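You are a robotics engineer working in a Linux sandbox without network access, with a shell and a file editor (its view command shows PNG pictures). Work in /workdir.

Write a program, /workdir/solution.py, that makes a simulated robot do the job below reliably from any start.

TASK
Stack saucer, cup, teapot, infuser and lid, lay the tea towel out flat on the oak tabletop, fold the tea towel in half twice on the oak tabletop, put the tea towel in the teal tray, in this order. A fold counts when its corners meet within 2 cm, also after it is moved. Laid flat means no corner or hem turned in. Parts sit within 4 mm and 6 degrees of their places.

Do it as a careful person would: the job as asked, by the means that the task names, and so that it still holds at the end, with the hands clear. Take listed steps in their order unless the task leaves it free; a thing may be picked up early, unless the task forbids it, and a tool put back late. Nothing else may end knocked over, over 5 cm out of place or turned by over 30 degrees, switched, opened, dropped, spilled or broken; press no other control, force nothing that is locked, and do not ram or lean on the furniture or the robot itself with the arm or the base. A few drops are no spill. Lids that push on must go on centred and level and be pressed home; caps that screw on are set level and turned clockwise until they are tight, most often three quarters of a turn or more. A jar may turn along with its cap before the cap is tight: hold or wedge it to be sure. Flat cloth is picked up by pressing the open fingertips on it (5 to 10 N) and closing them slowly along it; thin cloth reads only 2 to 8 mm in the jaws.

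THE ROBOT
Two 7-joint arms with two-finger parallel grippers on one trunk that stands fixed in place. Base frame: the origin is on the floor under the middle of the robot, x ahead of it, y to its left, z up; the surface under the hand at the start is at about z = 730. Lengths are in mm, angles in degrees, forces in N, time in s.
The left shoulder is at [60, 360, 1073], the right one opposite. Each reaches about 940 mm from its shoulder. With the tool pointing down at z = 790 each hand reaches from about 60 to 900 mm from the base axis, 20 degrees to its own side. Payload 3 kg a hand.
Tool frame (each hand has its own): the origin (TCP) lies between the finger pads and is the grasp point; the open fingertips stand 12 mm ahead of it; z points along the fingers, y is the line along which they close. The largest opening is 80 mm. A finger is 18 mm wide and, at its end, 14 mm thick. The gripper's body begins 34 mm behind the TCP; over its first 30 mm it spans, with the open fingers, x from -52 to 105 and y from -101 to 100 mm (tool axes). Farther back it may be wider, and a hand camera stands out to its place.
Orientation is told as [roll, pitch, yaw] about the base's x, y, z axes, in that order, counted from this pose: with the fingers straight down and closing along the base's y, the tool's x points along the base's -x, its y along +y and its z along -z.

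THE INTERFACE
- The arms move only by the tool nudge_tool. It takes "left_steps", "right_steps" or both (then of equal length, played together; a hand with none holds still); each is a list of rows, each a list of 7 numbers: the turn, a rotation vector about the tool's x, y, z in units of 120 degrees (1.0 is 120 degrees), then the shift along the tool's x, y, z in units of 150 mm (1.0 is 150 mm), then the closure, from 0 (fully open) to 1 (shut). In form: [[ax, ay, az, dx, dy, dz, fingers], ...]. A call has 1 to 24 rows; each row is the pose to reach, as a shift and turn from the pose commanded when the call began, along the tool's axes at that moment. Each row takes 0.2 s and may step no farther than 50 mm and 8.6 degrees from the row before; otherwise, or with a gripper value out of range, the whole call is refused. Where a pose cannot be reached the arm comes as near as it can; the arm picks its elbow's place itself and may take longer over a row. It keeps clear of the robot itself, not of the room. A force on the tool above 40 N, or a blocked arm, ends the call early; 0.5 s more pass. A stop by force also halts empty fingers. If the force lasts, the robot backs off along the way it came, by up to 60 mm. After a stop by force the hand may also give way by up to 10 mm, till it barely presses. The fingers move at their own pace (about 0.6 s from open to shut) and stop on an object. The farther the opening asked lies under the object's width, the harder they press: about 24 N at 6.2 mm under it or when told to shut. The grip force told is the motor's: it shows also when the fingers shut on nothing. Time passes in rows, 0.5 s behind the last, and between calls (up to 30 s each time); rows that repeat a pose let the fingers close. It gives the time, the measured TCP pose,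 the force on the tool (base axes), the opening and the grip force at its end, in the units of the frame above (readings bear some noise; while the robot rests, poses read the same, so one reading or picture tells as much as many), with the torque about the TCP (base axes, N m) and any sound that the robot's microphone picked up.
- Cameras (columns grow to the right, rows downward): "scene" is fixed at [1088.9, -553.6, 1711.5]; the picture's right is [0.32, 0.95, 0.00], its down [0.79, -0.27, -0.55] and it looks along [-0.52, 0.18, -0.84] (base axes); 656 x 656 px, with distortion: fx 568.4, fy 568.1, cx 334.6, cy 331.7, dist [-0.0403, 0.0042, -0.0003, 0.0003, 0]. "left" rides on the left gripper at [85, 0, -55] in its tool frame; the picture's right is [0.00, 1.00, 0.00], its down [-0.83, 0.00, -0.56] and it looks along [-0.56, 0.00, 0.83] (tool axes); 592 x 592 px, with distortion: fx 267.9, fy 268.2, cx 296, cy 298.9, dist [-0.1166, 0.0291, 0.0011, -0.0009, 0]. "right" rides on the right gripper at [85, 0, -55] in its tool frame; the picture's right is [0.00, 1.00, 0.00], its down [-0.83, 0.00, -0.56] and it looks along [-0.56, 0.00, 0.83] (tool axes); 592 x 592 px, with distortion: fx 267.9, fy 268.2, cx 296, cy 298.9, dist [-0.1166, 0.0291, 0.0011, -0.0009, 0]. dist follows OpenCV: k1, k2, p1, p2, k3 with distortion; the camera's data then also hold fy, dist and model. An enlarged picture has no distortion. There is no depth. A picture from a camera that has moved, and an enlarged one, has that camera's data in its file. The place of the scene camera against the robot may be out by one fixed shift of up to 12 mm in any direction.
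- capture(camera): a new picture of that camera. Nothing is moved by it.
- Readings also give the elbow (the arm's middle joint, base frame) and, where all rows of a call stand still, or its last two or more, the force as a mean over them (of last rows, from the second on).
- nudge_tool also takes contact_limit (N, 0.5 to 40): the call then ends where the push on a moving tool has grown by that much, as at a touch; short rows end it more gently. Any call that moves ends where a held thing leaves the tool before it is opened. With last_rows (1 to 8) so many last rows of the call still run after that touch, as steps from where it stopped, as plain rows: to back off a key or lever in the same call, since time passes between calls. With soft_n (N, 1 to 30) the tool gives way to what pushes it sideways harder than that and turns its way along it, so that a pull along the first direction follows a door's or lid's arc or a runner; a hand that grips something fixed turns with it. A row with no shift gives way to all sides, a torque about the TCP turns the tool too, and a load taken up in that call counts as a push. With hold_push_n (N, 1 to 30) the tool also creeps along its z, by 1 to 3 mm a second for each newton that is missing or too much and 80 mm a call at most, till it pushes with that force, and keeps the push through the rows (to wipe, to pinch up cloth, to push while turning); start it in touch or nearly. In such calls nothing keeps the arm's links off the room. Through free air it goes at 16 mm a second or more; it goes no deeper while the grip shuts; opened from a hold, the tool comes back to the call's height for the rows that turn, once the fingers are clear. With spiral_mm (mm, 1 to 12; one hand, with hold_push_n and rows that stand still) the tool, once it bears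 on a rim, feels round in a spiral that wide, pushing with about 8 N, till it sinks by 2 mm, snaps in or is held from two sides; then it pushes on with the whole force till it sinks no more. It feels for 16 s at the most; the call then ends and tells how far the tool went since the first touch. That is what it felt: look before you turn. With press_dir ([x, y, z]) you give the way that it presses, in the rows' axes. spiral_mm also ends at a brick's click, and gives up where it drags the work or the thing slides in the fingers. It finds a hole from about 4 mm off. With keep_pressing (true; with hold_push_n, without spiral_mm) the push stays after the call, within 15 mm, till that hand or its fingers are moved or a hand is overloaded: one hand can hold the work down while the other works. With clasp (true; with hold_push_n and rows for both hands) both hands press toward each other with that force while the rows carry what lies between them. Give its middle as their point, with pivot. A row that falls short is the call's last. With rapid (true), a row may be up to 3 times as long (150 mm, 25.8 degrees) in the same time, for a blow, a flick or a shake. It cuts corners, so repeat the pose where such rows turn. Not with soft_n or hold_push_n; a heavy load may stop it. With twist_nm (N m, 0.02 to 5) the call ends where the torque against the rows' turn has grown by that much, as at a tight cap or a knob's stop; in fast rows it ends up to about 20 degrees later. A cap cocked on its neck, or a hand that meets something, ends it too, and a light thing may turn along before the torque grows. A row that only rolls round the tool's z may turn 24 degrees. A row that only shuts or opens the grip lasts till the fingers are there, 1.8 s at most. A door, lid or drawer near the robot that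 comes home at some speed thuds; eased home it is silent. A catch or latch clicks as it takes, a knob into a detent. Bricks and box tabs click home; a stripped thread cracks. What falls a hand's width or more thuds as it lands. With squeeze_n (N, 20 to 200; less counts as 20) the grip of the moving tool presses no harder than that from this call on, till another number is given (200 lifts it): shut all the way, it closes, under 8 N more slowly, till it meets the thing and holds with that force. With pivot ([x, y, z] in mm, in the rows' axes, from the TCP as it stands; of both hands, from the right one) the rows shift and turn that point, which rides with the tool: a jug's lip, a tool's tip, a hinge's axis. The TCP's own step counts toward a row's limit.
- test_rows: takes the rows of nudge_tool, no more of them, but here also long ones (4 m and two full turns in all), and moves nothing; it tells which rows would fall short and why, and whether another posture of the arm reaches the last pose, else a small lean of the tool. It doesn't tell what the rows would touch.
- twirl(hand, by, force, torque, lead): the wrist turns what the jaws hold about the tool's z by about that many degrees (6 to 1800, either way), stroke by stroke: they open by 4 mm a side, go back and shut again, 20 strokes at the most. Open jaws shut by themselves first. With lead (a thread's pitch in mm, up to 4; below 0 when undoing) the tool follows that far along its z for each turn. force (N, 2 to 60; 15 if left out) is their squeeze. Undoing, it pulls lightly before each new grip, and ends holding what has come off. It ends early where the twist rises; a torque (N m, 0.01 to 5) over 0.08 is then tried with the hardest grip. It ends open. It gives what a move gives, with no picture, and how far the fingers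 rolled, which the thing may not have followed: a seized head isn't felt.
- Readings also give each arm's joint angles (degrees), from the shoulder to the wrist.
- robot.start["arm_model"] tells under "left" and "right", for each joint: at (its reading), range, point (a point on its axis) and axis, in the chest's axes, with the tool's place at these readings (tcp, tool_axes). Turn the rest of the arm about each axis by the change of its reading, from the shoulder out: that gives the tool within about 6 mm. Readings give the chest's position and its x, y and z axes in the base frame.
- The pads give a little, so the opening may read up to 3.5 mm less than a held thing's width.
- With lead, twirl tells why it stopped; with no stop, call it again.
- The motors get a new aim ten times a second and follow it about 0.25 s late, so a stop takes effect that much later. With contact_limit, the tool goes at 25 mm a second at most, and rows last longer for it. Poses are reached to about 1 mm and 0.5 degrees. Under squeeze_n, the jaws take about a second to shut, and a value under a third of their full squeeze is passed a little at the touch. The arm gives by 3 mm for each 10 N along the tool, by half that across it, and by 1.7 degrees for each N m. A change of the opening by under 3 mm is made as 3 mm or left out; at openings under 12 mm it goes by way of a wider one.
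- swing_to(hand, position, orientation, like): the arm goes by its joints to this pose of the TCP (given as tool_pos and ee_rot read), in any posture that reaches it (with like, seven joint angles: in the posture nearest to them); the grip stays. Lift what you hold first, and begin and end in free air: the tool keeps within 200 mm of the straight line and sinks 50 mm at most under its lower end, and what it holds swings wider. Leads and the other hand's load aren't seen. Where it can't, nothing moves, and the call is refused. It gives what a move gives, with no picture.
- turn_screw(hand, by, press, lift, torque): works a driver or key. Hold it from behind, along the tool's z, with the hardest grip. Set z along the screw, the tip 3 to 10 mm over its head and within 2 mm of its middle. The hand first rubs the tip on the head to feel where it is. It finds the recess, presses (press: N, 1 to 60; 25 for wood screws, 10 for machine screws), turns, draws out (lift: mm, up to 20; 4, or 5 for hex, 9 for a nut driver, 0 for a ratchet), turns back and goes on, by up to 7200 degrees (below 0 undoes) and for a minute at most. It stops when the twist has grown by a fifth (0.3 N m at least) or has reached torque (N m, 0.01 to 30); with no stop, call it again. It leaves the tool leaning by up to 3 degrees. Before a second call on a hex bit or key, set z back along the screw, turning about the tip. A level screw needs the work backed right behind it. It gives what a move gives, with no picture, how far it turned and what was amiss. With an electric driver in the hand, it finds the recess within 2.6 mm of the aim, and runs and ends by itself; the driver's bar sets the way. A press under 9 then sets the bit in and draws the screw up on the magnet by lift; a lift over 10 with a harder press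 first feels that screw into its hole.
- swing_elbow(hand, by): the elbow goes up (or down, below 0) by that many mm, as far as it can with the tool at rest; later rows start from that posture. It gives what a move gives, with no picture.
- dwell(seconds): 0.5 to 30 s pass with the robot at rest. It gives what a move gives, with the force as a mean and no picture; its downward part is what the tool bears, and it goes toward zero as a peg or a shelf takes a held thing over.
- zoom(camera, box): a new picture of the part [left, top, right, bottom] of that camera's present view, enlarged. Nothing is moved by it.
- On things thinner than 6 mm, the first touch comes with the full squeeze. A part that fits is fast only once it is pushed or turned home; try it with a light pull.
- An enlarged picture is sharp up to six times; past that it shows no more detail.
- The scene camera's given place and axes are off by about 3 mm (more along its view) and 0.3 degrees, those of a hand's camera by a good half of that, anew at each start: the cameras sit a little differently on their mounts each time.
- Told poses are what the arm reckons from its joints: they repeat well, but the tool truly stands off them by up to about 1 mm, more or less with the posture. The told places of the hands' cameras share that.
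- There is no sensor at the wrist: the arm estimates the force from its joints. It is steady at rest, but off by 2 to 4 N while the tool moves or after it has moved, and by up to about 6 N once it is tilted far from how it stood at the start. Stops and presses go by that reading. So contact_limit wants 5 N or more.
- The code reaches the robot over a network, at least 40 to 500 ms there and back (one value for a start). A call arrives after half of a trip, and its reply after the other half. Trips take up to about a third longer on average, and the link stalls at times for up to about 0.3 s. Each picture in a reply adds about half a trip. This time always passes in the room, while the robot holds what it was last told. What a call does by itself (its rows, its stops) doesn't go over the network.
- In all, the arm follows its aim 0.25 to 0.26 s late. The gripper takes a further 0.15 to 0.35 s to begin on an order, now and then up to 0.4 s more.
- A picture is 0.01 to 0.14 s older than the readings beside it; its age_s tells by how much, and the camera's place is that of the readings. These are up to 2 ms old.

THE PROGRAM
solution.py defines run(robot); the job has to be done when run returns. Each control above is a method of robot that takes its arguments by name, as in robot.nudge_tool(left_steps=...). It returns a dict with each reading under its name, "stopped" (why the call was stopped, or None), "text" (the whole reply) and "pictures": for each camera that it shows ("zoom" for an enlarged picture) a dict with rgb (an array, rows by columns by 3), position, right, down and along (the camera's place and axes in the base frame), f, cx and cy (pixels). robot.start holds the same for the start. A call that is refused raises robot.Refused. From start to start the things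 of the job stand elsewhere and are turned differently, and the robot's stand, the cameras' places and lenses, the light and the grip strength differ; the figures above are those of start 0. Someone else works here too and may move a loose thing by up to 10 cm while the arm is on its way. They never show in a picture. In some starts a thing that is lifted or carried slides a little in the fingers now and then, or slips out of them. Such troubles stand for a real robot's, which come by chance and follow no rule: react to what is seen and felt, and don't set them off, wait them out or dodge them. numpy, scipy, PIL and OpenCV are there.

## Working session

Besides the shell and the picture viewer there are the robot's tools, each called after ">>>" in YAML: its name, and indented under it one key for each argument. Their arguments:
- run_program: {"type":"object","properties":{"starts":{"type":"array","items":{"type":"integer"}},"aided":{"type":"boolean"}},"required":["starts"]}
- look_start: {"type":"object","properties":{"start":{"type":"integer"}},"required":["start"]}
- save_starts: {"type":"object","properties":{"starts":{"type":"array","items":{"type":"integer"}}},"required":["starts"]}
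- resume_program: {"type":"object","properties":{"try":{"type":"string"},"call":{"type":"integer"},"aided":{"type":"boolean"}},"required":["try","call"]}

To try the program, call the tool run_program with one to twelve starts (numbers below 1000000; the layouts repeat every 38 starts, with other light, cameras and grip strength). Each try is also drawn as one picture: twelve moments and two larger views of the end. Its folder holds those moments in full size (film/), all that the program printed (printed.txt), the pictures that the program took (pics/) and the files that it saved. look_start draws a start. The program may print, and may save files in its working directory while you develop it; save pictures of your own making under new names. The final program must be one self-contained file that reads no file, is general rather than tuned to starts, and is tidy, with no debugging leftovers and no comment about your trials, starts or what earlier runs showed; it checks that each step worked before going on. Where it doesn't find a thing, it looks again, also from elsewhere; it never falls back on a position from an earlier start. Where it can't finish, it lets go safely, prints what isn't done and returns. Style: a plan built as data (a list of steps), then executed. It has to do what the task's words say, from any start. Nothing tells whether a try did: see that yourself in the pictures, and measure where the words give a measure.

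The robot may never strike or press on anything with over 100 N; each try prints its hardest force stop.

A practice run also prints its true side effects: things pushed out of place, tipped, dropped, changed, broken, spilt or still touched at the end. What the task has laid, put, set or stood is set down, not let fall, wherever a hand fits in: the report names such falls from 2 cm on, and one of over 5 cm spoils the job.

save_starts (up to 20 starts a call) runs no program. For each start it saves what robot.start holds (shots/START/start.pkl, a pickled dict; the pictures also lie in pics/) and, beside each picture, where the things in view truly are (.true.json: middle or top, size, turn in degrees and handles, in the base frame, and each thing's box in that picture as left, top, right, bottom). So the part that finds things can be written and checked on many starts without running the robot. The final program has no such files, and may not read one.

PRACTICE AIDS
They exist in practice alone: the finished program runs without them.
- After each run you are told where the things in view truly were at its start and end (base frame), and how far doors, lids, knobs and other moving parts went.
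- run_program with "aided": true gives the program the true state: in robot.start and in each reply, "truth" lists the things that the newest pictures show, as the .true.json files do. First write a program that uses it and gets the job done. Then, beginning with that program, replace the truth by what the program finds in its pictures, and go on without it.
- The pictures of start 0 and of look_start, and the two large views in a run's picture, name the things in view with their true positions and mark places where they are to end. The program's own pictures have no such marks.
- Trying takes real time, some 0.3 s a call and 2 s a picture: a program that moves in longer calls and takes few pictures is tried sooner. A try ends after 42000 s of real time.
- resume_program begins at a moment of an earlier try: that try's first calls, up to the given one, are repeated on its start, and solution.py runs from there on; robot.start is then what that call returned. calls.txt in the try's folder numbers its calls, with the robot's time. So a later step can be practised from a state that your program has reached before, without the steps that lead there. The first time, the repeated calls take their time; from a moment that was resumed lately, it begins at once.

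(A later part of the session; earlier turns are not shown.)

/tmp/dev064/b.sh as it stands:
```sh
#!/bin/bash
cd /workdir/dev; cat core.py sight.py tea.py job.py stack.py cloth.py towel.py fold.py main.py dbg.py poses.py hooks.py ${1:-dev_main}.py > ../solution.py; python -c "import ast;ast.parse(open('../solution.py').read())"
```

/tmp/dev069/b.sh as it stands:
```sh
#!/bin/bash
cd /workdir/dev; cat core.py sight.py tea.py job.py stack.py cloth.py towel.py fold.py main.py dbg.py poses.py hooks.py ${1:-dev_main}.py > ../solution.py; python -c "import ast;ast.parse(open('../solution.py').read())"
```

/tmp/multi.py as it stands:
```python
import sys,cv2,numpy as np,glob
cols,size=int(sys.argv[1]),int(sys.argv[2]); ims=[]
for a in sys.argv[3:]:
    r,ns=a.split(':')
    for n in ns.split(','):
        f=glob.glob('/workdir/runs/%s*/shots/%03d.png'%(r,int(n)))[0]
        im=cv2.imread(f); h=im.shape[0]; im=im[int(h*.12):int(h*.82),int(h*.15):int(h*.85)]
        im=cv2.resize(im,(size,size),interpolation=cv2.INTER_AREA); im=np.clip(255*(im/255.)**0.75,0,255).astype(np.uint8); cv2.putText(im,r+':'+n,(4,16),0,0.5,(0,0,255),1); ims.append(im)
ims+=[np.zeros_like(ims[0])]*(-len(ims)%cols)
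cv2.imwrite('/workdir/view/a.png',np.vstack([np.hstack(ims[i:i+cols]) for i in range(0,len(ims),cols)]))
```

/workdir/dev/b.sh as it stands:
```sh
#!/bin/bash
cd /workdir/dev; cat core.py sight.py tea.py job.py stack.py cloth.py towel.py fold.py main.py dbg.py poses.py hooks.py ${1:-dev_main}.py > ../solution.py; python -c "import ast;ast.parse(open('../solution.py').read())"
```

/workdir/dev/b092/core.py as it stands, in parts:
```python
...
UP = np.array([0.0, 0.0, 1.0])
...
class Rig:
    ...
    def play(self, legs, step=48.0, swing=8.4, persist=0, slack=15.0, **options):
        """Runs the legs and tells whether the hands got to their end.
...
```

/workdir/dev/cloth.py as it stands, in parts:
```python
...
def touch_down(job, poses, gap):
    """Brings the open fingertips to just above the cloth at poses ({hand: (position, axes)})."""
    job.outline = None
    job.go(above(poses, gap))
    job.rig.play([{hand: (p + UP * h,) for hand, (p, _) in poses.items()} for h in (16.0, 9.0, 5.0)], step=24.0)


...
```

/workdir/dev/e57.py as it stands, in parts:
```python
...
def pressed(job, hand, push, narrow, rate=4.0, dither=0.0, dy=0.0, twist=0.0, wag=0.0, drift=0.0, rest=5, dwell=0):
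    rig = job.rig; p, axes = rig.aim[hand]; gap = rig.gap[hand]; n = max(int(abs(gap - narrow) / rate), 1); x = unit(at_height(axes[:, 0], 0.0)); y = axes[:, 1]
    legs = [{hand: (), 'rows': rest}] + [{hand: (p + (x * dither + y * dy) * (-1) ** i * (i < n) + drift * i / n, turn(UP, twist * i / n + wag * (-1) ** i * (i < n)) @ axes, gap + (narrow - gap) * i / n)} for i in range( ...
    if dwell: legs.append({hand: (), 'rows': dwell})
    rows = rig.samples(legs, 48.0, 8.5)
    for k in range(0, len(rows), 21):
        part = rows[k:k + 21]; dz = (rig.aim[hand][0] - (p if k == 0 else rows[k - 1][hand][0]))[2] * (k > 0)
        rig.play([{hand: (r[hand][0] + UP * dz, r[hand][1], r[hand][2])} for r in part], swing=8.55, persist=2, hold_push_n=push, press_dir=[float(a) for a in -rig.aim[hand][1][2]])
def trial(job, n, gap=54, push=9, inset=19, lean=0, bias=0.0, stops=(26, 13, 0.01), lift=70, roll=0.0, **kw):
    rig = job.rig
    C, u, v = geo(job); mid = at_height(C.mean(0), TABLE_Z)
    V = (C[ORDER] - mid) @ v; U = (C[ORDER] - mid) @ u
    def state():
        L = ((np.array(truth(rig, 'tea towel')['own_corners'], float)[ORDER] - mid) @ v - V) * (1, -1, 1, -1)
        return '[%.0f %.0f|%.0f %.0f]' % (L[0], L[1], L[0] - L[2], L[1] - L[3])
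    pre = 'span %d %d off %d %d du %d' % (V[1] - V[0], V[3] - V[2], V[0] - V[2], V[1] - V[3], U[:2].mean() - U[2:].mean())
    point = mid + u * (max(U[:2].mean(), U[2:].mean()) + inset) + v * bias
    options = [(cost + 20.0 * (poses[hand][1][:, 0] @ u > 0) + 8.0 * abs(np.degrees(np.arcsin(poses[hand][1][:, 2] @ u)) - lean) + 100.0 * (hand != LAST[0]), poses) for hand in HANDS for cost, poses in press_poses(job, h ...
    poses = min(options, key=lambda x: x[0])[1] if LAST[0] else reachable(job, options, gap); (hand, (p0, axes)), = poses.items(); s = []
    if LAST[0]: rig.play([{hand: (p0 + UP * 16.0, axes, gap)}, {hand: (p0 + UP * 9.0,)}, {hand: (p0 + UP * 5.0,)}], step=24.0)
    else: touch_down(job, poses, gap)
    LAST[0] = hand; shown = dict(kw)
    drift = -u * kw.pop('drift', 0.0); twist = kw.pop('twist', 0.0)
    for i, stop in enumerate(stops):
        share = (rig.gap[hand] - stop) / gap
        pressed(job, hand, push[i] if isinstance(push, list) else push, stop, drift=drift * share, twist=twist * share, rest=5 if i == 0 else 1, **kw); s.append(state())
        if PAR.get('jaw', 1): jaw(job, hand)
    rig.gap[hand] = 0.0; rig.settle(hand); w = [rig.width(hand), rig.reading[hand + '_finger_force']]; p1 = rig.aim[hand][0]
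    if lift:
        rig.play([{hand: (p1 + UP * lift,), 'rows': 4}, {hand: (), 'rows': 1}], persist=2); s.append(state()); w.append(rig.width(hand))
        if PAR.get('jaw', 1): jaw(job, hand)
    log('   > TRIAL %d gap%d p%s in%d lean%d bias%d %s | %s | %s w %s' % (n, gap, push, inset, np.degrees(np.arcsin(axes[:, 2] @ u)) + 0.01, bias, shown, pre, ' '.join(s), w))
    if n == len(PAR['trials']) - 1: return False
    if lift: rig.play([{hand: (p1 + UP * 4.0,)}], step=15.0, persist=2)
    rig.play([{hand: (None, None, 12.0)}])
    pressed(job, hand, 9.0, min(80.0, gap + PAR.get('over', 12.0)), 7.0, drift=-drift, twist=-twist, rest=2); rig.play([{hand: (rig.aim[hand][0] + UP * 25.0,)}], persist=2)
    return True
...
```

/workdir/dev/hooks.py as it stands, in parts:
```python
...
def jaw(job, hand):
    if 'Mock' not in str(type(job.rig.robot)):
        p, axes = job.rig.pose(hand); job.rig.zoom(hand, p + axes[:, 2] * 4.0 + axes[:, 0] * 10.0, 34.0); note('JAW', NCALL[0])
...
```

>>> resume_program:
  try: "096_start652"
  call: 150
  aided: true

```text
start 652: the program ran to its end; ended at 253 s after 13 calls; force stops 0; side effects: ts towel is still touched; picture: runs/103_start652/film.png
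truly, at the start (base frame, mm): blue-rimmed saucer middle [434.0, 172.0, 741.0], turned -89.0 degrees; wide teacup middle [569.0, 175.0, 759.0], turned 91.0 degrees; little teapot middle [655.0, 253.0, 770.0], turned -89.0 degrees; tea infuser middle [501.0, 297.0, 758.0], turned -89.0 degrees; teapot lid middle [414.0, 295.0, 748.0], turned -89.0 degrees; tea towel middle [521.0, -57.0, 752.0], its own corners [[472.0, -55.0, 740.0], [448.0, -132.0, 733.0], [526.0, -87.0, 789.0], [573.0, 68.0, 731.0]], 25% lying open; oak tabletop top [611.0, -50.0, 730.0], turned -90.0 degrees; basket top [524.0, -345.0, 734.0], turned -85.0 degrees; teal tray middle [524.0, -345.0, 747.0], turned -85.0 degrees; wooden tea tray middle [538.0, 223.0, 737.0], turned -89.0 degrees; cover board middle [790.0, -288.0, 607.0], turned -90.0 degrees
truly, at the end (base frame, mm): blue-rimmed saucer middle [434.0, 172.0, 741.0], turned -89.0 degrees; wide teacup middle [569.0, 175.0, 759.0], turned 91.0 degrees; little teapot middle [655.0, 253.0, 770.0], turned -89.0 degrees; tea infuser middle [501.0, 297.0, 758.0], turned -89.0 degrees; teapot lid middle [414.0, 295.0, 748.0], turned -89.0 degrees; tea towel middle [528.0, -76.0, 744.0], its own corners [[420.0, -157.0, 731.0], [419.0, -18.0, 731.0], [428.0, 31.0, 731.0], [437.0, -193.0, 731.0]], 45% lying open; oak tabletop top [611.0, -50.0, 730.0], turned -90.0 degrees; basket top [524.0, -345.0, 734.0], turned -85.0 degrees; teal tray middle [524.0, -345.0, 747.0], turned -85.0 degrees; wooden tea tray middle [538.0, 223.0, 737.0], turned -89.0 degrees; cover board middle [790.0, -288.0, 607.0], turned -90.0 degrees
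```

>>> resume_program:
  try: "096_start652"
  call: 150
  aided: true

```text
start 652: the program ran to its end; ended at 255 s after 13 calls; force stops 0; side effects: ts towel is still touched; picture: runs/104_start652/film.png
truly, at the start (base frame, mm): blue-rimmed saucer middle [434.0, 172.0, 741.0], turned -89.0 degrees; wide teacup middle [569.0, 175.0, 759.0], turned 91.0 degrees; little teapot middle [655.0, 253.0, 770.0], turned -89.0 degrees; tea infuser middle [501.0, 297.0, 758.0], turned -89.0 degrees; teapot lid middle [414.0, 295.0, 748.0], turned -89.0 degrees; tea towel middle [521.0, -57.0, 752.0], its own corners [[472.0, -55.0, 740.0], [448.0, -132.0, 733.0], [526.0, -87.0, 789.0], [573.0, 68.0, 731.0]], 25% lying open; oak tabletop top [611.0, -50.0, 730.0], turned -90.0 degrees; basket top [524.0, -345.0, 734.0], turned -85.0 degrees; teal tray middle [524.0, -345.0, 747.0], turned -85.0 degrees; wooden tea tray middle [538.0, 223.0, 737.0], turned -89.0 degrees; cover board middle [790.0, -288.0, 607.0], turned -90.0 degrees
truly, at the end (base frame, mm): blue-rimmed saucer middle [434.0, 172.0, 741.0], turned -89.0 degrees; wide teacup middle [569.0, 175.0, 759.0], turned 91.0 degrees; little teapot middle [655.0, 253.0, 770.0], turned -89.0 degrees; tea infuser middle [501.0, 297.0, 758.0], turned -89.0 degrees; teapot lid middle [414.0, 295.0, 748.0], turned -89.0 degrees; tea towel middle [519.0, -71.0, 751.0], its own corners [[404.0, -128.0, 731.0], [417.0, -7.0, 733.0], [415.0, -4.0, 731.0], [415.0, -166.0, 731.0]], 41% lying open; oak tabletop top [611.0, -50.0, 730.0], turned -90.0 degrees; basket top [524.0, -345.0, 734.0], turned -85.0 degrees; teal tray middle [524.0, -345.0, 747.0], turned -85.0 degrees; wooden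 tea tray middle [538.0, 223.0, 737.0], turned -89.0 degrees; cover board middle [790.0, -288.0, 607.0], turned -90.0 degrees
```

>>> resume_program:
  try: "096_start652"
  call: 150
  aided: true

```text
start 652: the program ran to its end; ended at 254 s after 13 calls; force stops 0; side effects: ts towel is still touched; picture: runs/105_start652/film.png
truly, at the start (base frame, mm): blue-rimmed saucer middle [434.0, 172.0, 741.0], turned -89.0 degrees; wide teacup middle [569.0, 175.0, 759.0], turned 91.0 degrees; little teapot middle [655.0, 253.0, 770.0], turned -89.0 degrees; tea infuser middle [501.0, 297.0, 758.0], turned -89.0 degrees; teapot lid middle [414.0, 295.0, 748.0], turned -89.0 degrees; tea towel middle [521.0, -57.0, 752.0], its own corners [[472.0, -55.0, 740.0], [448.0, -132.0, 733.0], [526.0, -87.0, 789.0], [573.0, 68.0, 731.0]], 25% lying open; oak tabletop top [611.0, -50.0, 730.0], turned -90.0 degrees; basket top [524.0, -345.0, 734.0], turned -85.0 degrees; teal tray middle [524.0, -345.0, 747.0], turned -85.0 degrees; wooden tea tray middle [538.0, 223.0, 737.0], turned -89.0 degrees; cover board middle [790.0, -288.0, 607.0], turned -90.0 degrees
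truly, at the end (base frame, mm): blue-rimmed saucer middle [434.0, 172.0, 741.0], turned -89.0 degrees; wide teacup middle [569.0, 175.0, 759.0], turned 91.0 degrees; little teapot middle [655.0, 253.0, 770.0], turned -89.0 degrees; tea infuser middle [501.0, 297.0, 758.0], turned -89.0 degrees; teapot lid middle [414.0, 295.0, 748.0], turned -89.0 degrees; tea towel middle [519.0, -73.0, 750.0], its own corners [[410.0, -114.0, 731.0], [415.0, 6.0, 733.0], [413.0, 9.0, 731.0], [415.0, -156.0, 731.0]], 40% lying open; oak tabletop top [611.0, -50.0, 730.0], turned -90.0 degrees; basket top [524.0, -345.0, 734.0], turned -85.0 degrees; teal tray middle [524.0, -345.0, 747.0], turned -85.0 degrees; wooden tea tray middle [538.0, 223.0, 737.0], turned -89.0 degrees; cover board middle [790.0, -288.0, 607.0], turned -90.0 degrees
```

>>> resume_program:
  try: "088_start652"
  call: 153
  aided: true

```text
start 652: the program ran to its end; ended at 268 s after 13 calls; force stops 0; side effects: ts towel is still touched; picture: runs/106_start652/film.png
truly, at the start (base frame, mm): blue-rimmed saucer middle [434.0, 172.0, 741.0], turned -89.0 degrees; wide teacup middle [569.0, 175.0, 759.0], turned 91.0 degrees; little teapot middle [655.0, 253.0, 770.0], turned -89.0 degrees; tea infuser middle [501.0, 297.0, 758.0], turned -89.0 degrees; teapot lid middle [414.0, 295.0, 748.0], turned -89.0 degrees; tea towel middle [521.0, -57.0, 752.0], its own corners [[472.0, -55.0, 740.0], [448.0, -132.0, 733.0], [526.0, -87.0, 789.0], [573.0, 68.0, 731.0]], 25% lying open; oak tabletop top [611.0, -50.0, 730.0], turned -90.0 degrees; basket top [524.0, -345.0, 734.0], turned -85.0 degrees; teal tray middle [524.0, -345.0, 747.0], turned -85.0 degrees; wooden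 tea tray middle [538.0, 223.0, 737.0], turned -89.0 degrees; cover board middle [790.0, -288.0, 607.0], turned -90.0 degrees
truly, at the end (base frame, mm): blue-rimmed saucer middle [434.0, 172.0, 741.0], turned -89.0 degrees; wide teacup middle [569.0, 175.0, 759.0], turned 91.0 degrees; little teapot middle [655.0, 253.0, 770.0], turned -89.0 degrees; tea infuser middle [501.0, 297.0, 758.0], turned -89.0 degrees; teapot lid middle [414.0, 295.0, 748.0], turned -89.0 degrees; tea towel middle [520.0, -69.0, 756.0], its own corners [[414.0, -120.0, 732.0], [415.0, -23.0, 732.0], [417.0, -19.0, 731.0], [415.0, -123.0, 731.0]], 35% lying open; oak tabletop top [611.0, -50.0, 730.0], turned -90.0 degrees; basket top [524.0, -345.0, 734.0], turned -85.0 degrees; teal tray middle [524.0, -345.0, 747.0], turned -85.0 degrees; wooden tea tray middle [538.0, 223.0, 737.0], turned -89.0 degrees; cover board middle [790.0, -288.0, 607.0], turned -90.0 degrees
```

```bash
cd /workdir; grep -hE "TRIAL|Trace|Error" runs/{102,103,104,105,106}_start652/log.txt | cut -c1-200; grep -h JAW runs/102_start652/log.txt | tr '\n' ' '; python /tmp/multi.py 5 300 102:8 103:8 104:8 105:8 106:8 102:10 103:10 104:10 105:10 106:10 102:13 103:13 104:13 105:13 106:13
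```

```text
   > TRIAL 0 gap74 p9 in19 lean0 bias0 {} | span 275 275 off 2 1 du 2 | [35 32|4 -0] [36 34|5 -0] [73 93|23 1] w [13.2, 35.3, 4.4]
   > TRIAL 0 gap79 p9 in19 lean0 bias0 {} | span 275 275 off 2 1 du 2 | [37 35|7 1] [36 37|7 2] [49 87|34 50] w [13.0, 36.7, 12.1]
   > TRIAL 0 gap68 p9 in19 lean0 bias7 {} | span 275 275 off 2 1 du 2 | [32 27|4 1] [38 31|11 1] [78 76|36 4] w [7.9, 31.7, 3.7]
   > TRIAL 0 gap76 p9 in19 lean0 bias-7 {} | span 275 275 off 2 1 du 2 | [36 30|6 2] [40 29|18 2] [92 63|40 4] w [6.6, 30.7, 4.0]
   > TRIAL 0 gap74 p9 in19 lean0 bias0 {} | span 274 275 off 2 0 du -3 | [37 34|2 3] [45 41|2 3] [87 90|1 4] w [5.9, 4.1, 5.9]
   > JAW 8    > JAW 10    > JAW 13 
```

View /workdir/view/a.png

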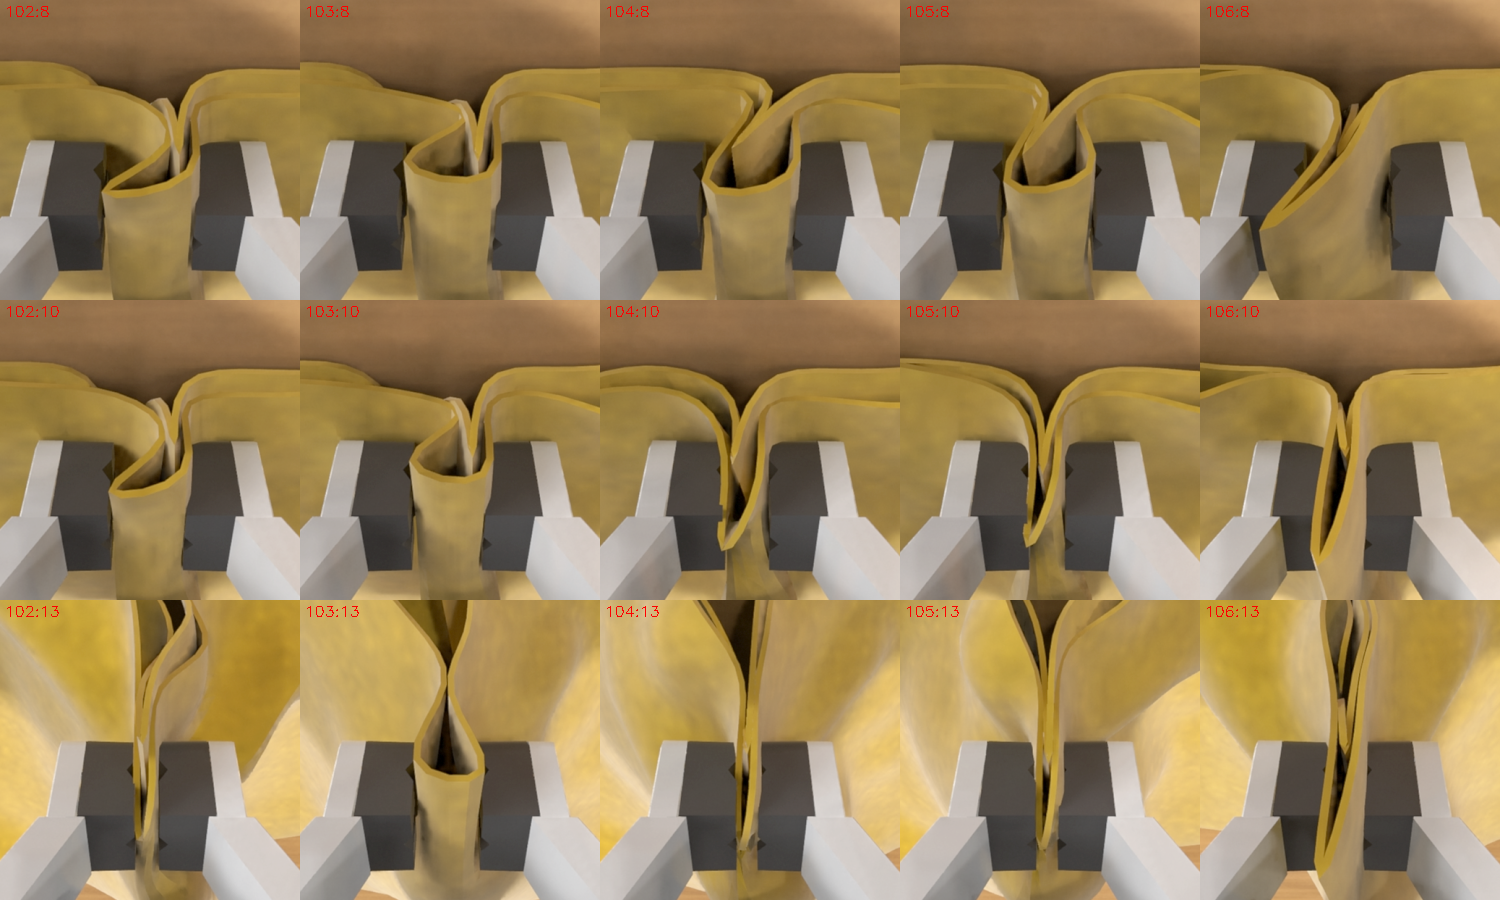

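```bash
cd /workdir; python - <<'EOF'
s=open('dev/e57.py').read()
s=s.replace("lift=70, roll=0.0, **kw):","lift=70, pre_=(), **kw):").replace("stops=(26, 13, 0.01)","stops=(0.01,)")
s=s.replace("    else: touch_down(job, poses, gap)\n","""    else: touch_down(job, poses, pre_[0][0] if pre_ else gap)
    for i, (g0, to, undo) in enumerate(pre_):
        pressed(job, hand, 9.0, to); s.append(state())
        if to < 12: rig.play([{hand: (None, None, 12.0)}])
        g1 = pre_[i + 1][0] if i + 1 < len(pre_) else gap
        if undo: pressed(job, hand, 9.0, undo, 7.0, rest=2)
        rig.play([{hand: (p0 + UP * 8.0,)}, {hand: (p0 + UP * 16.0, None, g1)}, {hand: (), 'rows': 1}, {hand: (p0 + UP * 5.0,)}], persist=2); s.append('r' + state()); jaw(job, hand)
""")
s=s.replace("shown = dict(kw)","shown = dict(kw, pre=pre_)")
open('dev/e57.py','w').write(s)
EOF
cat > dev/queue.json <<'EOF'
[{"trials":[{"gap":62}]},
{"trials":[{"gap":50,"pre_":[[54,20,0]]}]},
{"trials":[{"gap":62,"inset":9}]},
{"trials":[{"gap":62,"lean":20}]},
{"trials":[{"gap":62,"pre_":[[62,12,62],[62,12,62]]}]},
{"trials":[{"gap":62,"dither":1.5}]}]
EOF
bash dev/b.sh e57
```

```text
(no output)
```

>>> resume_program:
  try: "096_start652"
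  call: 150
  aided: true

```text
start 652: the program ran to its end; ended at 256 s after 11 calls; force stops 0; side effects: ts towel is still touched; picture: runs/107_start652/film.png
truly, at the start (base frame, mm): blue-rimmed saucer middle [434.0, 172.0, 741.0], turned -89.0 degrees; wide teacup middle [569.0, 175.0, 759.0], turned 91.0 degrees; little teapot middle [655.0, 253.0, 770.0], turned -89.0 degrees; tea infuser middle [501.0, 297.0, 758.0], turned -89.0 degrees; teapot lid middle [414.0, 295.0, 748.0], turned -89.0 degrees; tea towel middle [521.0, -57.0, 752.0], its own corners [[472.0, -55.0, 740.0], [448.0, -132.0, 733.0], [526.0, -87.0, 789.0], [573.0, 68.0, 731.0]], 25% lying open; oak tabletop top [611.0, -50.0, 730.0], turned -90.0 degrees; basket top [524.0, -345.0, 734.0], turned -85.0 degrees; teal tray middle [524.0, -345.0, 747.0], turned -85.0 degrees; wooden tea tray middle [538.0, 223.0, 737.0], turned -89.0 degrees; cover board middle [790.0, -288.0, 607.0], turned -90.0 degrees
truly, at the end (base frame, mm): blue-rimmed saucer middle [434.0, 172.0, 741.0], turned -89.0 degrees; wide teacup middle [569.0, 175.0, 759.0], turned 91.0 degrees; little teapot middle [655.0, 253.0, 770.0], turned -89.0 degrees; tea infuser middle [501.0, 297.0, 758.0], turned -89.0 degrees; teapot lid middle [414.0, 295.0, 748.0], turned -89.0 degrees; tea towel middle [517.0, -70.0, 747.0], its own corners [[406.0, -130.0, 732.0], [418.0, 11.0, 733.0], [414.0, 22.0, 731.0], [406.0, -150.0, 731.0]], 42% lying open; oak tabletop top [611.0, -50.0, 730.0], turned -90.0 degrees; basket top [524.0, -345.0, 734.0], turned -85.0 degrees; teal tray middle [524.0, -345.0, 747.0], turned -85.0 degrees; wooden tea tray middle [538.0, 223.0, 737.0], turned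 -89.0 degrees; cover board middle [790.0, -288.0, 607.0], turned -90.0 degrees
```

>>> resume_program:
  try: "096_start652"
  call: 150
  aided: true

```text
start 652: the program ran to its end; ended at 261 s after 14 calls; force stops 0; side effects: ts towel is still touched; picture: runs/108_start652/film.png
truly, at the start (base frame, mm): blue-rimmed saucer middle [434.0, 172.0, 741.0], turned -89.0 degrees; wide teacup middle [569.0, 175.0, 759.0], turned 91.0 degrees; little teapot middle [655.0, 253.0, 770.0], turned -89.0 degrees; tea infuser middle [501.0, 297.0, 758.0], turned -89.0 degrees; teapot lid middle [414.0, 295.0, 748.0], turned -89.0 degrees; tea towel middle [521.0, -57.0, 752.0], its own corners [[472.0, -55.0, 740.0], [448.0, -132.0, 733.0], [526.0, -87.0, 789.0], [573.0, 68.0, 731.0]], 25% lying open; oak tabletop top [611.0, -50.0, 730.0], turned -90.0 degrees; basket top [524.0, -345.0, 734.0], turned -85.0 degrees; teal tray middle [524.0, -345.0, 747.0], turned -85.0 degrees; wooden tea tray middle [538.0, 223.0, 737.0], turned -89.0 degrees; cover board middle [790.0, -288.0, 607.0], turned -90.0 degrees
truly, at the end (base frame, mm): blue-rimmed saucer middle [434.0, 172.0, 741.0], turned -89.0 degrees; wide teacup middle [569.0, 175.0, 759.0], turned 91.0 degrees; little teapot middle [655.0, 253.0, 770.0], turned -89.0 degrees; tea infuser middle [501.0, 297.0, 758.0], turned -89.0 degrees; teapot lid middle [414.0, 295.0, 748.0], turned -89.0 degrees; tea towel middle [522.0, -70.0, 755.0], its own corners [[418.0, -117.0, 731.0], [417.0, -24.0, 731.0], [415.0, -2.0, 731.0], [417.0, -135.0, 731.0]], 37% lying open; oak tabletop top [611.0, -50.0, 730.0], turned -90.0 degrees; basket top [524.0, -345.0, 734.0], turned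 -85.0 degrees; teal tray middle [524.0, -345.0, 747.0], turned -85.0 degrees; wooden tea tray middle [538.0, 223.0, 737.0], turned -89.0 degrees; cover board middle [790.0, -288.0, 607.0], turned -90.0 degrees
```

>>> resume_program:
  try: "096_start652"
  call: 150
  aided: true

```text
start 652: the program ran to its end; ended at 256 s after 11 calls; force stops 0; side effects: ts towel is still touched; picture: runs/109_start652/film.png
truly, at the start (base frame, mm): blue-rimmed saucer middle [434.0, 172.0, 741.0], turned -89.0 degrees; wide teacup middle [569.0, 175.0, 759.0], turned 91.0 degrees; little teapot middle [655.0, 253.0, 770.0], turned -89.0 degrees; tea infuser middle [501.0, 297.0, 758.0], turned -89.0 degrees; teapot lid middle [414.0, 295.0, 748.0], turned -89.0 degrees; tea towel middle [521.0, -57.0, 752.0], its own corners [[472.0, -55.0, 740.0], [448.0, -132.0, 733.0], [526.0, -87.0, 789.0], [573.0, 68.0, 731.0]], 25% lying open; oak tabletop top [611.0, -50.0, 730.0], turned -90.0 degrees; basket top [524.0, -345.0, 734.0], turned -85.0 degrees; teal tray middle [524.0, -345.0, 747.0], turned -85.0 degrees; wooden tea tray middle [538.0, 223.0, 737.0], turned -89.0 degrees; cover board middle [790.0, -288.0, 607.0], turned -90.0 degrees
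truly, at the end (base frame, mm): blue-rimmed saucer middle [434.0, 172.0, 741.0], turned -89.0 degrees; wide teacup middle [569.0, 175.0, 759.0], turned 91.0 degrees; little teapot middle [655.0, 253.0, 770.0], turned -89.0 degrees; tea infuser middle [501.0, 297.0, 758.0], turned -89.0 degrees; teapot lid middle [414.0, 295.0, 748.0], turned -89.0 degrees; tea towel middle [529.0, -71.0, 743.0], its own corners [[416.0, -143.0, 731.0], [423.0, 6.0, 731.0], [437.0, 55.0, 731.0], [435.0, -193.0, 731.0]], 47% lying open; oak tabletop top [611.0, -50.0, 730.0], turned -90.0 degrees; basket top [524.0, -345.0, 734.0], turned -85.0 degrees; teal tray middle [524.0, -345.0, 747.0], turned -85.0 degrees; wooden tea tray middle [538.0, 223.0, 737.0], turned -89.0 degrees
```

>>> resume_program:
  try: "096_start652"
  call: 150
  aided: true

```text
start 652: the program ran to its end; ended at 264 s after 14 calls; force stops 0; side effects: ts towel is still touched; picture: runs/110_start652/film.png
truly, at the start (base frame, mm): blue-rimmed saucer middle [434.0, 172.0, 741.0], turned -89.0 degrees; wide teacup middle [569.0, 175.0, 759.0], turned 91.0 degrees; little teapot middle [655.0, 253.0, 770.0], turned -89.0 degrees; tea infuser middle [501.0, 297.0, 758.0], turned -89.0 degrees; teapot lid middle [414.0, 295.0, 748.0], turned -89.0 degrees; tea towel middle [521.0, -57.0, 752.0], its own corners [[472.0, -55.0, 740.0], [448.0, -132.0, 733.0], [526.0, -87.0, 789.0], [573.0, 68.0, 731.0]], 25% lying open; oak tabletop top [611.0, -50.0, 730.0], turned -90.0 degrees; basket top [524.0, -345.0, 734.0], turned -85.0 degrees; teal tray middle [524.0, -345.0, 747.0], turned -85.0 degrees; wooden tea tray middle [538.0, 223.0, 737.0], turned -89.0 degrees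; cover board middle [790.0, -288.0, 607.0], turned -90.0 degrees
truly, at the end (base frame, mm): blue-rimmed saucer middle [434.0, 172.0, 741.0], turned -89.0 degrees; wide teacup middle [569.0, 175.0, 759.0], turned 91.0 degrees; little teapot middle [655.0, 253.0, 770.0], turned -89.0 degrees; tea infuser middle [501.0, 297.0, 758.0], turned -89.0 degrees; teapot lid middle [414.0, 295.0, 748.0], turned -89.0 degrees; tea towel middle [530.0, -70.0, 742.0], its own corners [[417.0, -147.0, 731.0], [424.0, 10.0, 731.0], [442.0, 63.0, 731.0], [440.0, -200.0, 731.0]], 49% lying open; oak tabletop top [611.0, -50.0, 730.0], turned -90.0 degrees; basket top [524.0, -345.0, 734.0], turned -85.0 degrees; teal tray middle [524.0, -345.0, 747.0], turned -85.0 degrees; wooden tea tray middle [538.0, 223.0, 737.0], turned -89.0 degrees; cover board middle [790.0, -288.0, 607.0], turned -90.0 degrees
```

>>> resume_program:
  try: "096_start652"
  call: 150
  aided: true

```text
start 652: the program ran to its end; ended at 278 s after 19 calls; force stops 0; side effects: ts towel is still touched; picture: runs/111_start652/film.png
truly, at the start (base frame, mm): blue-rimmed saucer middle [434.0, 172.0, 741.0], turned -89.0 degrees; wide teacup middle [569.0, 175.0, 759.0], turned 91.0 degrees; little teapot middle [655.0, 253.0, 770.0], turned -89.0 degrees; tea infuser middle [501.0, 297.0, 758.0], turned -89.0 degrees; teapot lid middle [414.0, 295.0, 748.0], turned -89.0 degrees; tea towel middle [521.0, -57.0, 752.0], its own corners [[472.0, -55.0, 740.0], [448.0, -132.0, 733.0], [526.0, -87.0, 789.0], [573.0, 68.0, 731.0]], 25% lying open; oak tabletop top [611.0, -50.0, 730.0], turned -90.0 degrees; basket top [524.0, -345.0, 734.0], turned -85.0 degrees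; teal tray middle [524.0, -345.0, 747.0], turned -85.0 degrees; wooden tea tray middle [538.0, 223.0, 737.0], turned -89.0 degrees; cover board middle [790.0, -288.0, 607.0], turned -90.0 degrees
truly, at the end (base frame, mm): blue-rimmed saucer middle [434.0, 172.0, 741.0], turned -89.0 degrees; wide teacup middle [569.0, 175.0, 759.0], turned 91.0 degrees; little teapot middle [655.0, 253.0, 770.0], turned -89.0 degrees; tea infuser middle [501.0, 297.0, 758.0], turned -89.0 degrees; teapot lid middle [414.0, 295.0, 748.0], turned -89.0 degrees; tea towel middle [528.0, -66.0, 743.0], its own corners [[413.0, -128.0, 731.0], [423.0, 15.0, 731.0], [436.0, 50.0, 731.0], [431.0, -178.0, 731.0]], 46% lying open; oak tabletop top [611.0, -50.0, 730.0], turned -90.0 degrees; basket top [524.0, -345.0, 734.0], turned -85.0 degrees; teal tray middle [524.0, -345.0, 747.0], turned -85.0 degrees; wooden tea tray middle [538.0, 223.0, 737.0], turned -89.0 degrees; cover board middle [790.0, -288.0, 607.0], turned -90.0 degrees
```

>>> resume_program:
  try: "096_start652"
  call: 150
  aided: true

```text
start 652: the program ran to its end; ended at 251 s after 11 calls; force stops 0; side effects: ts towel is still touched; picture: runs/112_start652/film.png
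truly, at the start (base frame, mm): blue-rimmed saucer middle [434.0, 172.0, 741.0], turned -89.0 degrees; wide teacup middle [569.0, 175.0, 759.0], turned 91.0 degrees; little teapot middle [655.0, 253.0, 770.0], turned -89.0 degrees; tea infuser middle [501.0, 297.0, 758.0], turned -89.0 degrees; teapot lid middle [414.0, 295.0, 748.0], turned -89.0 degrees; tea towel middle [521.0, -57.0, 752.0], its own corners [[472.0, -55.0, 740.0], [448.0, -132.0, 733.0], [526.0, -87.0, 789.0], [573.0, 68.0, 731.0]], 25% lying open; oak tabletop top [611.0, -50.0, 730.0], turned -90.0 degrees; basket top [524.0, -345.0, 734.0], turned -85.0 degrees; teal tray middle [524.0, -345.0, 747.0], turned -85.0 degrees; wooden tea tray middle [538.0, 223.0, 737.0], turned -89.0 degrees; cover board middle [790.0, -288.0, 607.0], turned -90.0 degrees
truly, at the end (base frame, mm): blue-rimmed saucer middle [434.0, 172.0, 741.0], turned -89.0 degrees; wide teacup middle [569.0, 175.0, 759.0], turned 91.0 degrees; little teapot middle [655.0, 253.0, 770.0], turned -89.0 degrees; tea infuser middle [501.0, 297.0, 758.0], turned -89.0 degrees; teapot lid middle [414.0, 295.0, 748.0], turned -89.0 degrees; tea towel middle [517.0, -70.0, 747.0], its own corners [[406.0, -134.0, 732.0], [418.0, 11.0, 733.0], [415.0, 23.0, 731.0], [406.0, -149.0, 731.0]], 42% lying open; oak tabletop top [611.0, -50.0, 730.0], turned -90.0 degrees; basket top [524.0, -345.0, 734.0], turned -85.0 degrees; teal tray middle [524.0, -345.0, 747.0], turned -85.0 degrees; wooden tea tray middle [538.0, 223.0, 737.0], turned -89.0 degrees; cover board middle [790.0, -288.0, 607.0], turned -90.0 degrees
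```

```bash
cd /workdir; for r in 107 108 109 110 111 112; do grep -hE "TRIAL|Trace|Error" runs/${r}_start652/log.txt | cut -c1-260;  grep -h JAW runs/${r}_start652/log.txt | tr -d '\n>JAW'; echo; done
```

```text
   > TRIAL 0 gap62 p9 in19 lean0 bias0 {'pre': ()} | span 275 275 off 2 1 du 2 | [42 25|16 4] [76 58|18 12] w [4.4, 6.6, 4.0]
     8     11
   > TRIAL 0 gap50 p9 in19 lean0 bias0 {'pre': [[54, 20, 0]]} | span 275 275 off 2 1 du 2 | [20 18|10 9] r[16 12|10 9] [43 39|16 16] [89 93|16 23] w [4.4, 10.5, 4.4]
     9     11     14
   > TRIAL 0 gap62 p9 in9 lean0 bias0 {'pre': ()} | span 275 275 off 2 1 du 2 | [27 25|6 7] [63 63|48 50] w [2.9, 11.6, 2.9]
     8     11
   > TRIAL 0 gap62 p9 in19 lean20 bias0 {'pre': ()} | span 275 275 off 2 1 du 2 | [25 27|16 18] [59 59|51 54] w [2.6, 11.8, 2.6]
     11     14
   > TRIAL 0 gap62 p9 in19 lean0 bias0 {'pre': [[62, 12, 62], [62, 12, 62]]} | span 275 275 off 2 1 du 2 | [28 25|1 3] r[5 2|2 3] [33 23|2 3] r[9 -2|2 2] [38 22|4 2] [78 54|48 36] w [12.3, 37.8, 12.1]
     10     14     16     19
   > TRIAL 0 gap62 p9 in19 lean0 bias0 {'dither': 1.5, 'pre': ()} | span 275 275 off 2 1 du 2 | [45 23|17 3] [72 58|13 13] w [3.7, 9.9, 3.7]
     8     11
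```

```bash
cd /workdir; for r in 099 100 101 107 108 109 111 112; do echo $r; grep -hE "^#(6|7|9) " runs/${r}_start652/log.txt | cut -c1-140; done; python /tmp/multi.py 4 330 107:8,11 108:9,11,14 109:8 110:11 111:10,14,16 112:8,11
```

```text
099
#6 nudge_tool R[4] [466.0, -70.2, 749.7] [-0.1, 0.1, 0.1] F[0.6, 0.2, 0.8] w53.9/0 t=243.2 real=1 
#7 nudge_tool R[12] [467.3, -69.8, 744.6] [0.1, -0.2, 0.2] F[-0.3, -0.26, 8.14] w25.7/2 q[25,32,8,134,-16,16,47] t=247.1 real=11 
#9 nudge_tool R[4] [467.2, -69.9, 744.7] [0.1, -0.2, 0.2] F[1.15, -0.58, 8.87] w13.2/2 t=249.2 real=6 
100
#6 nudge_tool R[4] [466.3, -70.0, 749.6] [-0.2, 0.2, -0.1] F[0.9, 0.2, 0.9] w68.0/0 t=243.2 real=2 
#7 nudge_tool R[13] [467.1, -69.7, 744.7] [0.1, -0.2, 0.0] F[-0.39, -0.2, 7.76] w34.1/1 q[25,32,8,134,-16,16,47] t=246.9 real=11 
#9 nudge_tool R[5] [467.2, -69.7, 744.7] [0.0, 0.1, 0.0] F[-0.38, 0.13, 9.23] w16.3/2 t=249.0 real=7 
101
#6 nudge_tool R[4] [465.6, -63.1, 749.8] [-0.1, 0.1, 0.1] F[0.9, -0.4, 0.9] w53.9/0 t=243.2 real=1 
#7 nudge_tool R[12] [467.0, -62.5, 744.6] [0.0, 0.3, 0.0] F[-0.31, -0.55, 8.07] w26.2/2 q[25,32,9,133,-16,17,48] t=247.1 real=13 
#9 nudge_tool R[4] [467.1, -62.4, 744.7] [0.3, -0.2, 0.1] F[1.63, -1.51, 8.43] w13.2/4 t=249.4 real=8 
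107
#6 nudge_tool R[4] [466.2, -70.2, 749.7] [-0.2, 0.1, 0.1] F[1.0, 0.2, 1.4] w62.0/0 t=243.3 real=2 
#7 nudge_tool R[20] [467.3, -69.6, 744.6] [0.1, -0.1, 0.2] F[-0.09, 0.38, 8.33] w4.4/6 q[25,32,8,134,-16,16,47] t=253.1 real=45 
#9 nudge_tool R[1] [467.3, -69.6, 744.6] [0.1, -0.1, 0.2] F[-0.41, 0.47, 9.31] w4.4/7 t=254.1 real=4 
108
#6 nudge_tool R[4] [466.2, -70.2, 749.6] [-0.2, 0.1, 0.1] F[0.9, 0.2, 1.5] w53.9/0 t=243.3 real=2 
#7 nudge_tool R[13] [467.3, -69.6, 744.7] [0.0, -0.1, 0.2] F[-0.09, 0.19, 7.3] w19.6/2 q[25,32,8,134,-16,16,47] t=246.9 real=15 
#9 zoom right real=1 
109
#6 nudge_tool R[4] [456.1, -70.5, 749.5] [-0.1, 0.0, -0.1] F[-0.1, 0.4, 0.7] w62.0/0 t=243.3 real=2 
#7 nudge_tool R[20] [457.0, -69.2, 744.7] [-0.1, 0.0, -0.2] F[0.7, 0.21, 8.62] w2.9/12 q[25,31,8,135,-16,15,49] t=253.1 real=37 
#9 nudge_tool R[1] [457.0, -69.2, 744.7] [-0.1, 0.0, -0.2] F[1.33, 0.43, 9.1] w2.9/12 t=254.1 real=3 
111
#6 nudge_tool R[4] [466.5, -70.4, 748.9] [-0.2, 0.2, -0.1] F[1.1, 0.7, 1.2] w62.0/0 t=243.4 real=2 
#7 nudge_tool R[17] [467.2, -69.5, 744.6] [0.0, 0.1, 0.2] F[0.01, 0.04, 8.23] w12.1/3 q[24,32,8,134,-16,16,47] t=250.0 real=28 
#9 nudge_tool R[4] [465.9, -70.1, 745.1] [0.1, 0.0, 0.2] F[-0.1, -0.7, 1.7] w62.3/0 t=260.2 real=6 
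112
#6 nudge_tool R[4] [465.8, -70.2, 749.4] [-0.3, 0.2, -0.1] F[0.9, 0.7, 1.1] w62.0/0 t=243.2 real=2 
#7 nudge_tool R[20] [467.5, -69.5, 744.7] [0.1, 0.0, -0.1] F[0.2, -0.7, 9.1] w3.7/10 q[24,32,8,134,-16,16,47] t=247.8 real=19 
#9 nudge_tool R[1] [467.5, -69.5, 744.6] [0.1, 0.0, -0.1] F[-0.1, -0.83, 10.33] w3.7/10 t=248.9 real=3 
```

View /workdir/view/a.png

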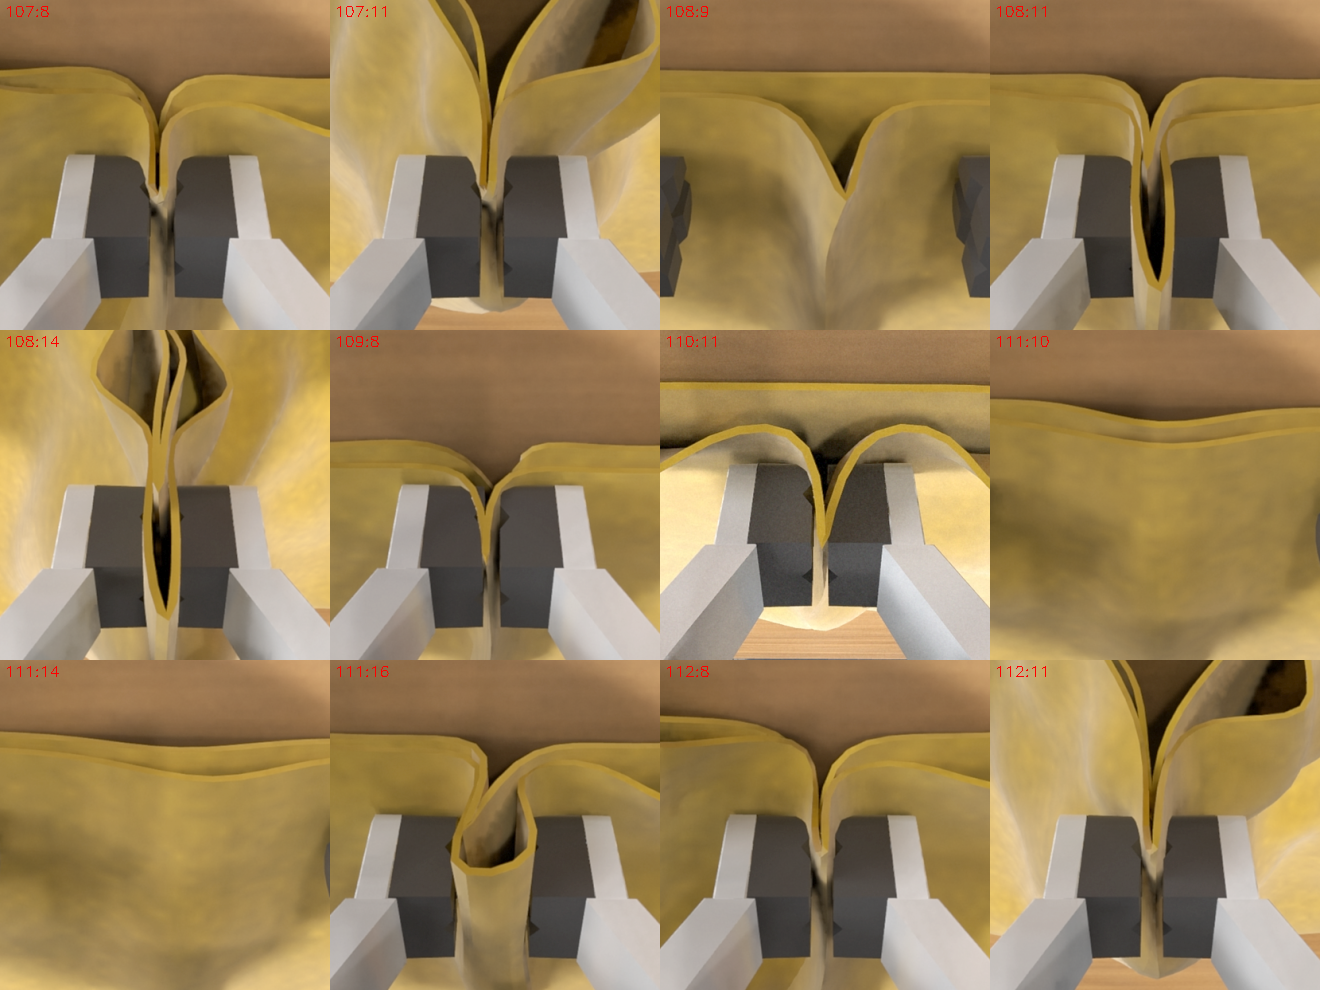

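```bash
cd /workdir; grep -lE "MISS pinched" runs/*/log.txt | sed 's/runs\///; s/_start.*//' | sort | uniq -c | tr '\n' ' '; echo; f=$(ls -d runs/078_* | head -1); grep -E "STEP|MISS (fold|pinched|down|slid|thin|tray)|> pinch|> pleat|> ends|VARI|FAILED" $f/log.txt | cut -c1-190 | tail -32
```

```text
      8 069      12 072       1 079       1 081       1 082       1 083      12 086       1 091       1 096 
   > VARIANT 70.00 Grip(push=9.0, gap=54.0, narrow=20.0, rise=3.5, shut=(5.3, 2.3), least=3.3, most=inf)
   > pinch 5.30 ((5.20 10.60)) TRUE[[-162,-168,5],[-172,105,1],[-168,110,1],[-158,-165,1]] 0.48
   > pinch 5.30 ((6.00 2.80)) TRUE[[-156,-149,6],[-160,88,1],[-157,92,1],[-153,-147,1]] 0.39
   > pinch 2.30 ((4.80 13.90)) TRUE[[-156,-149,6],[-160,88,1],[-157,92,1],[-153,-147,1]] 0.39
```

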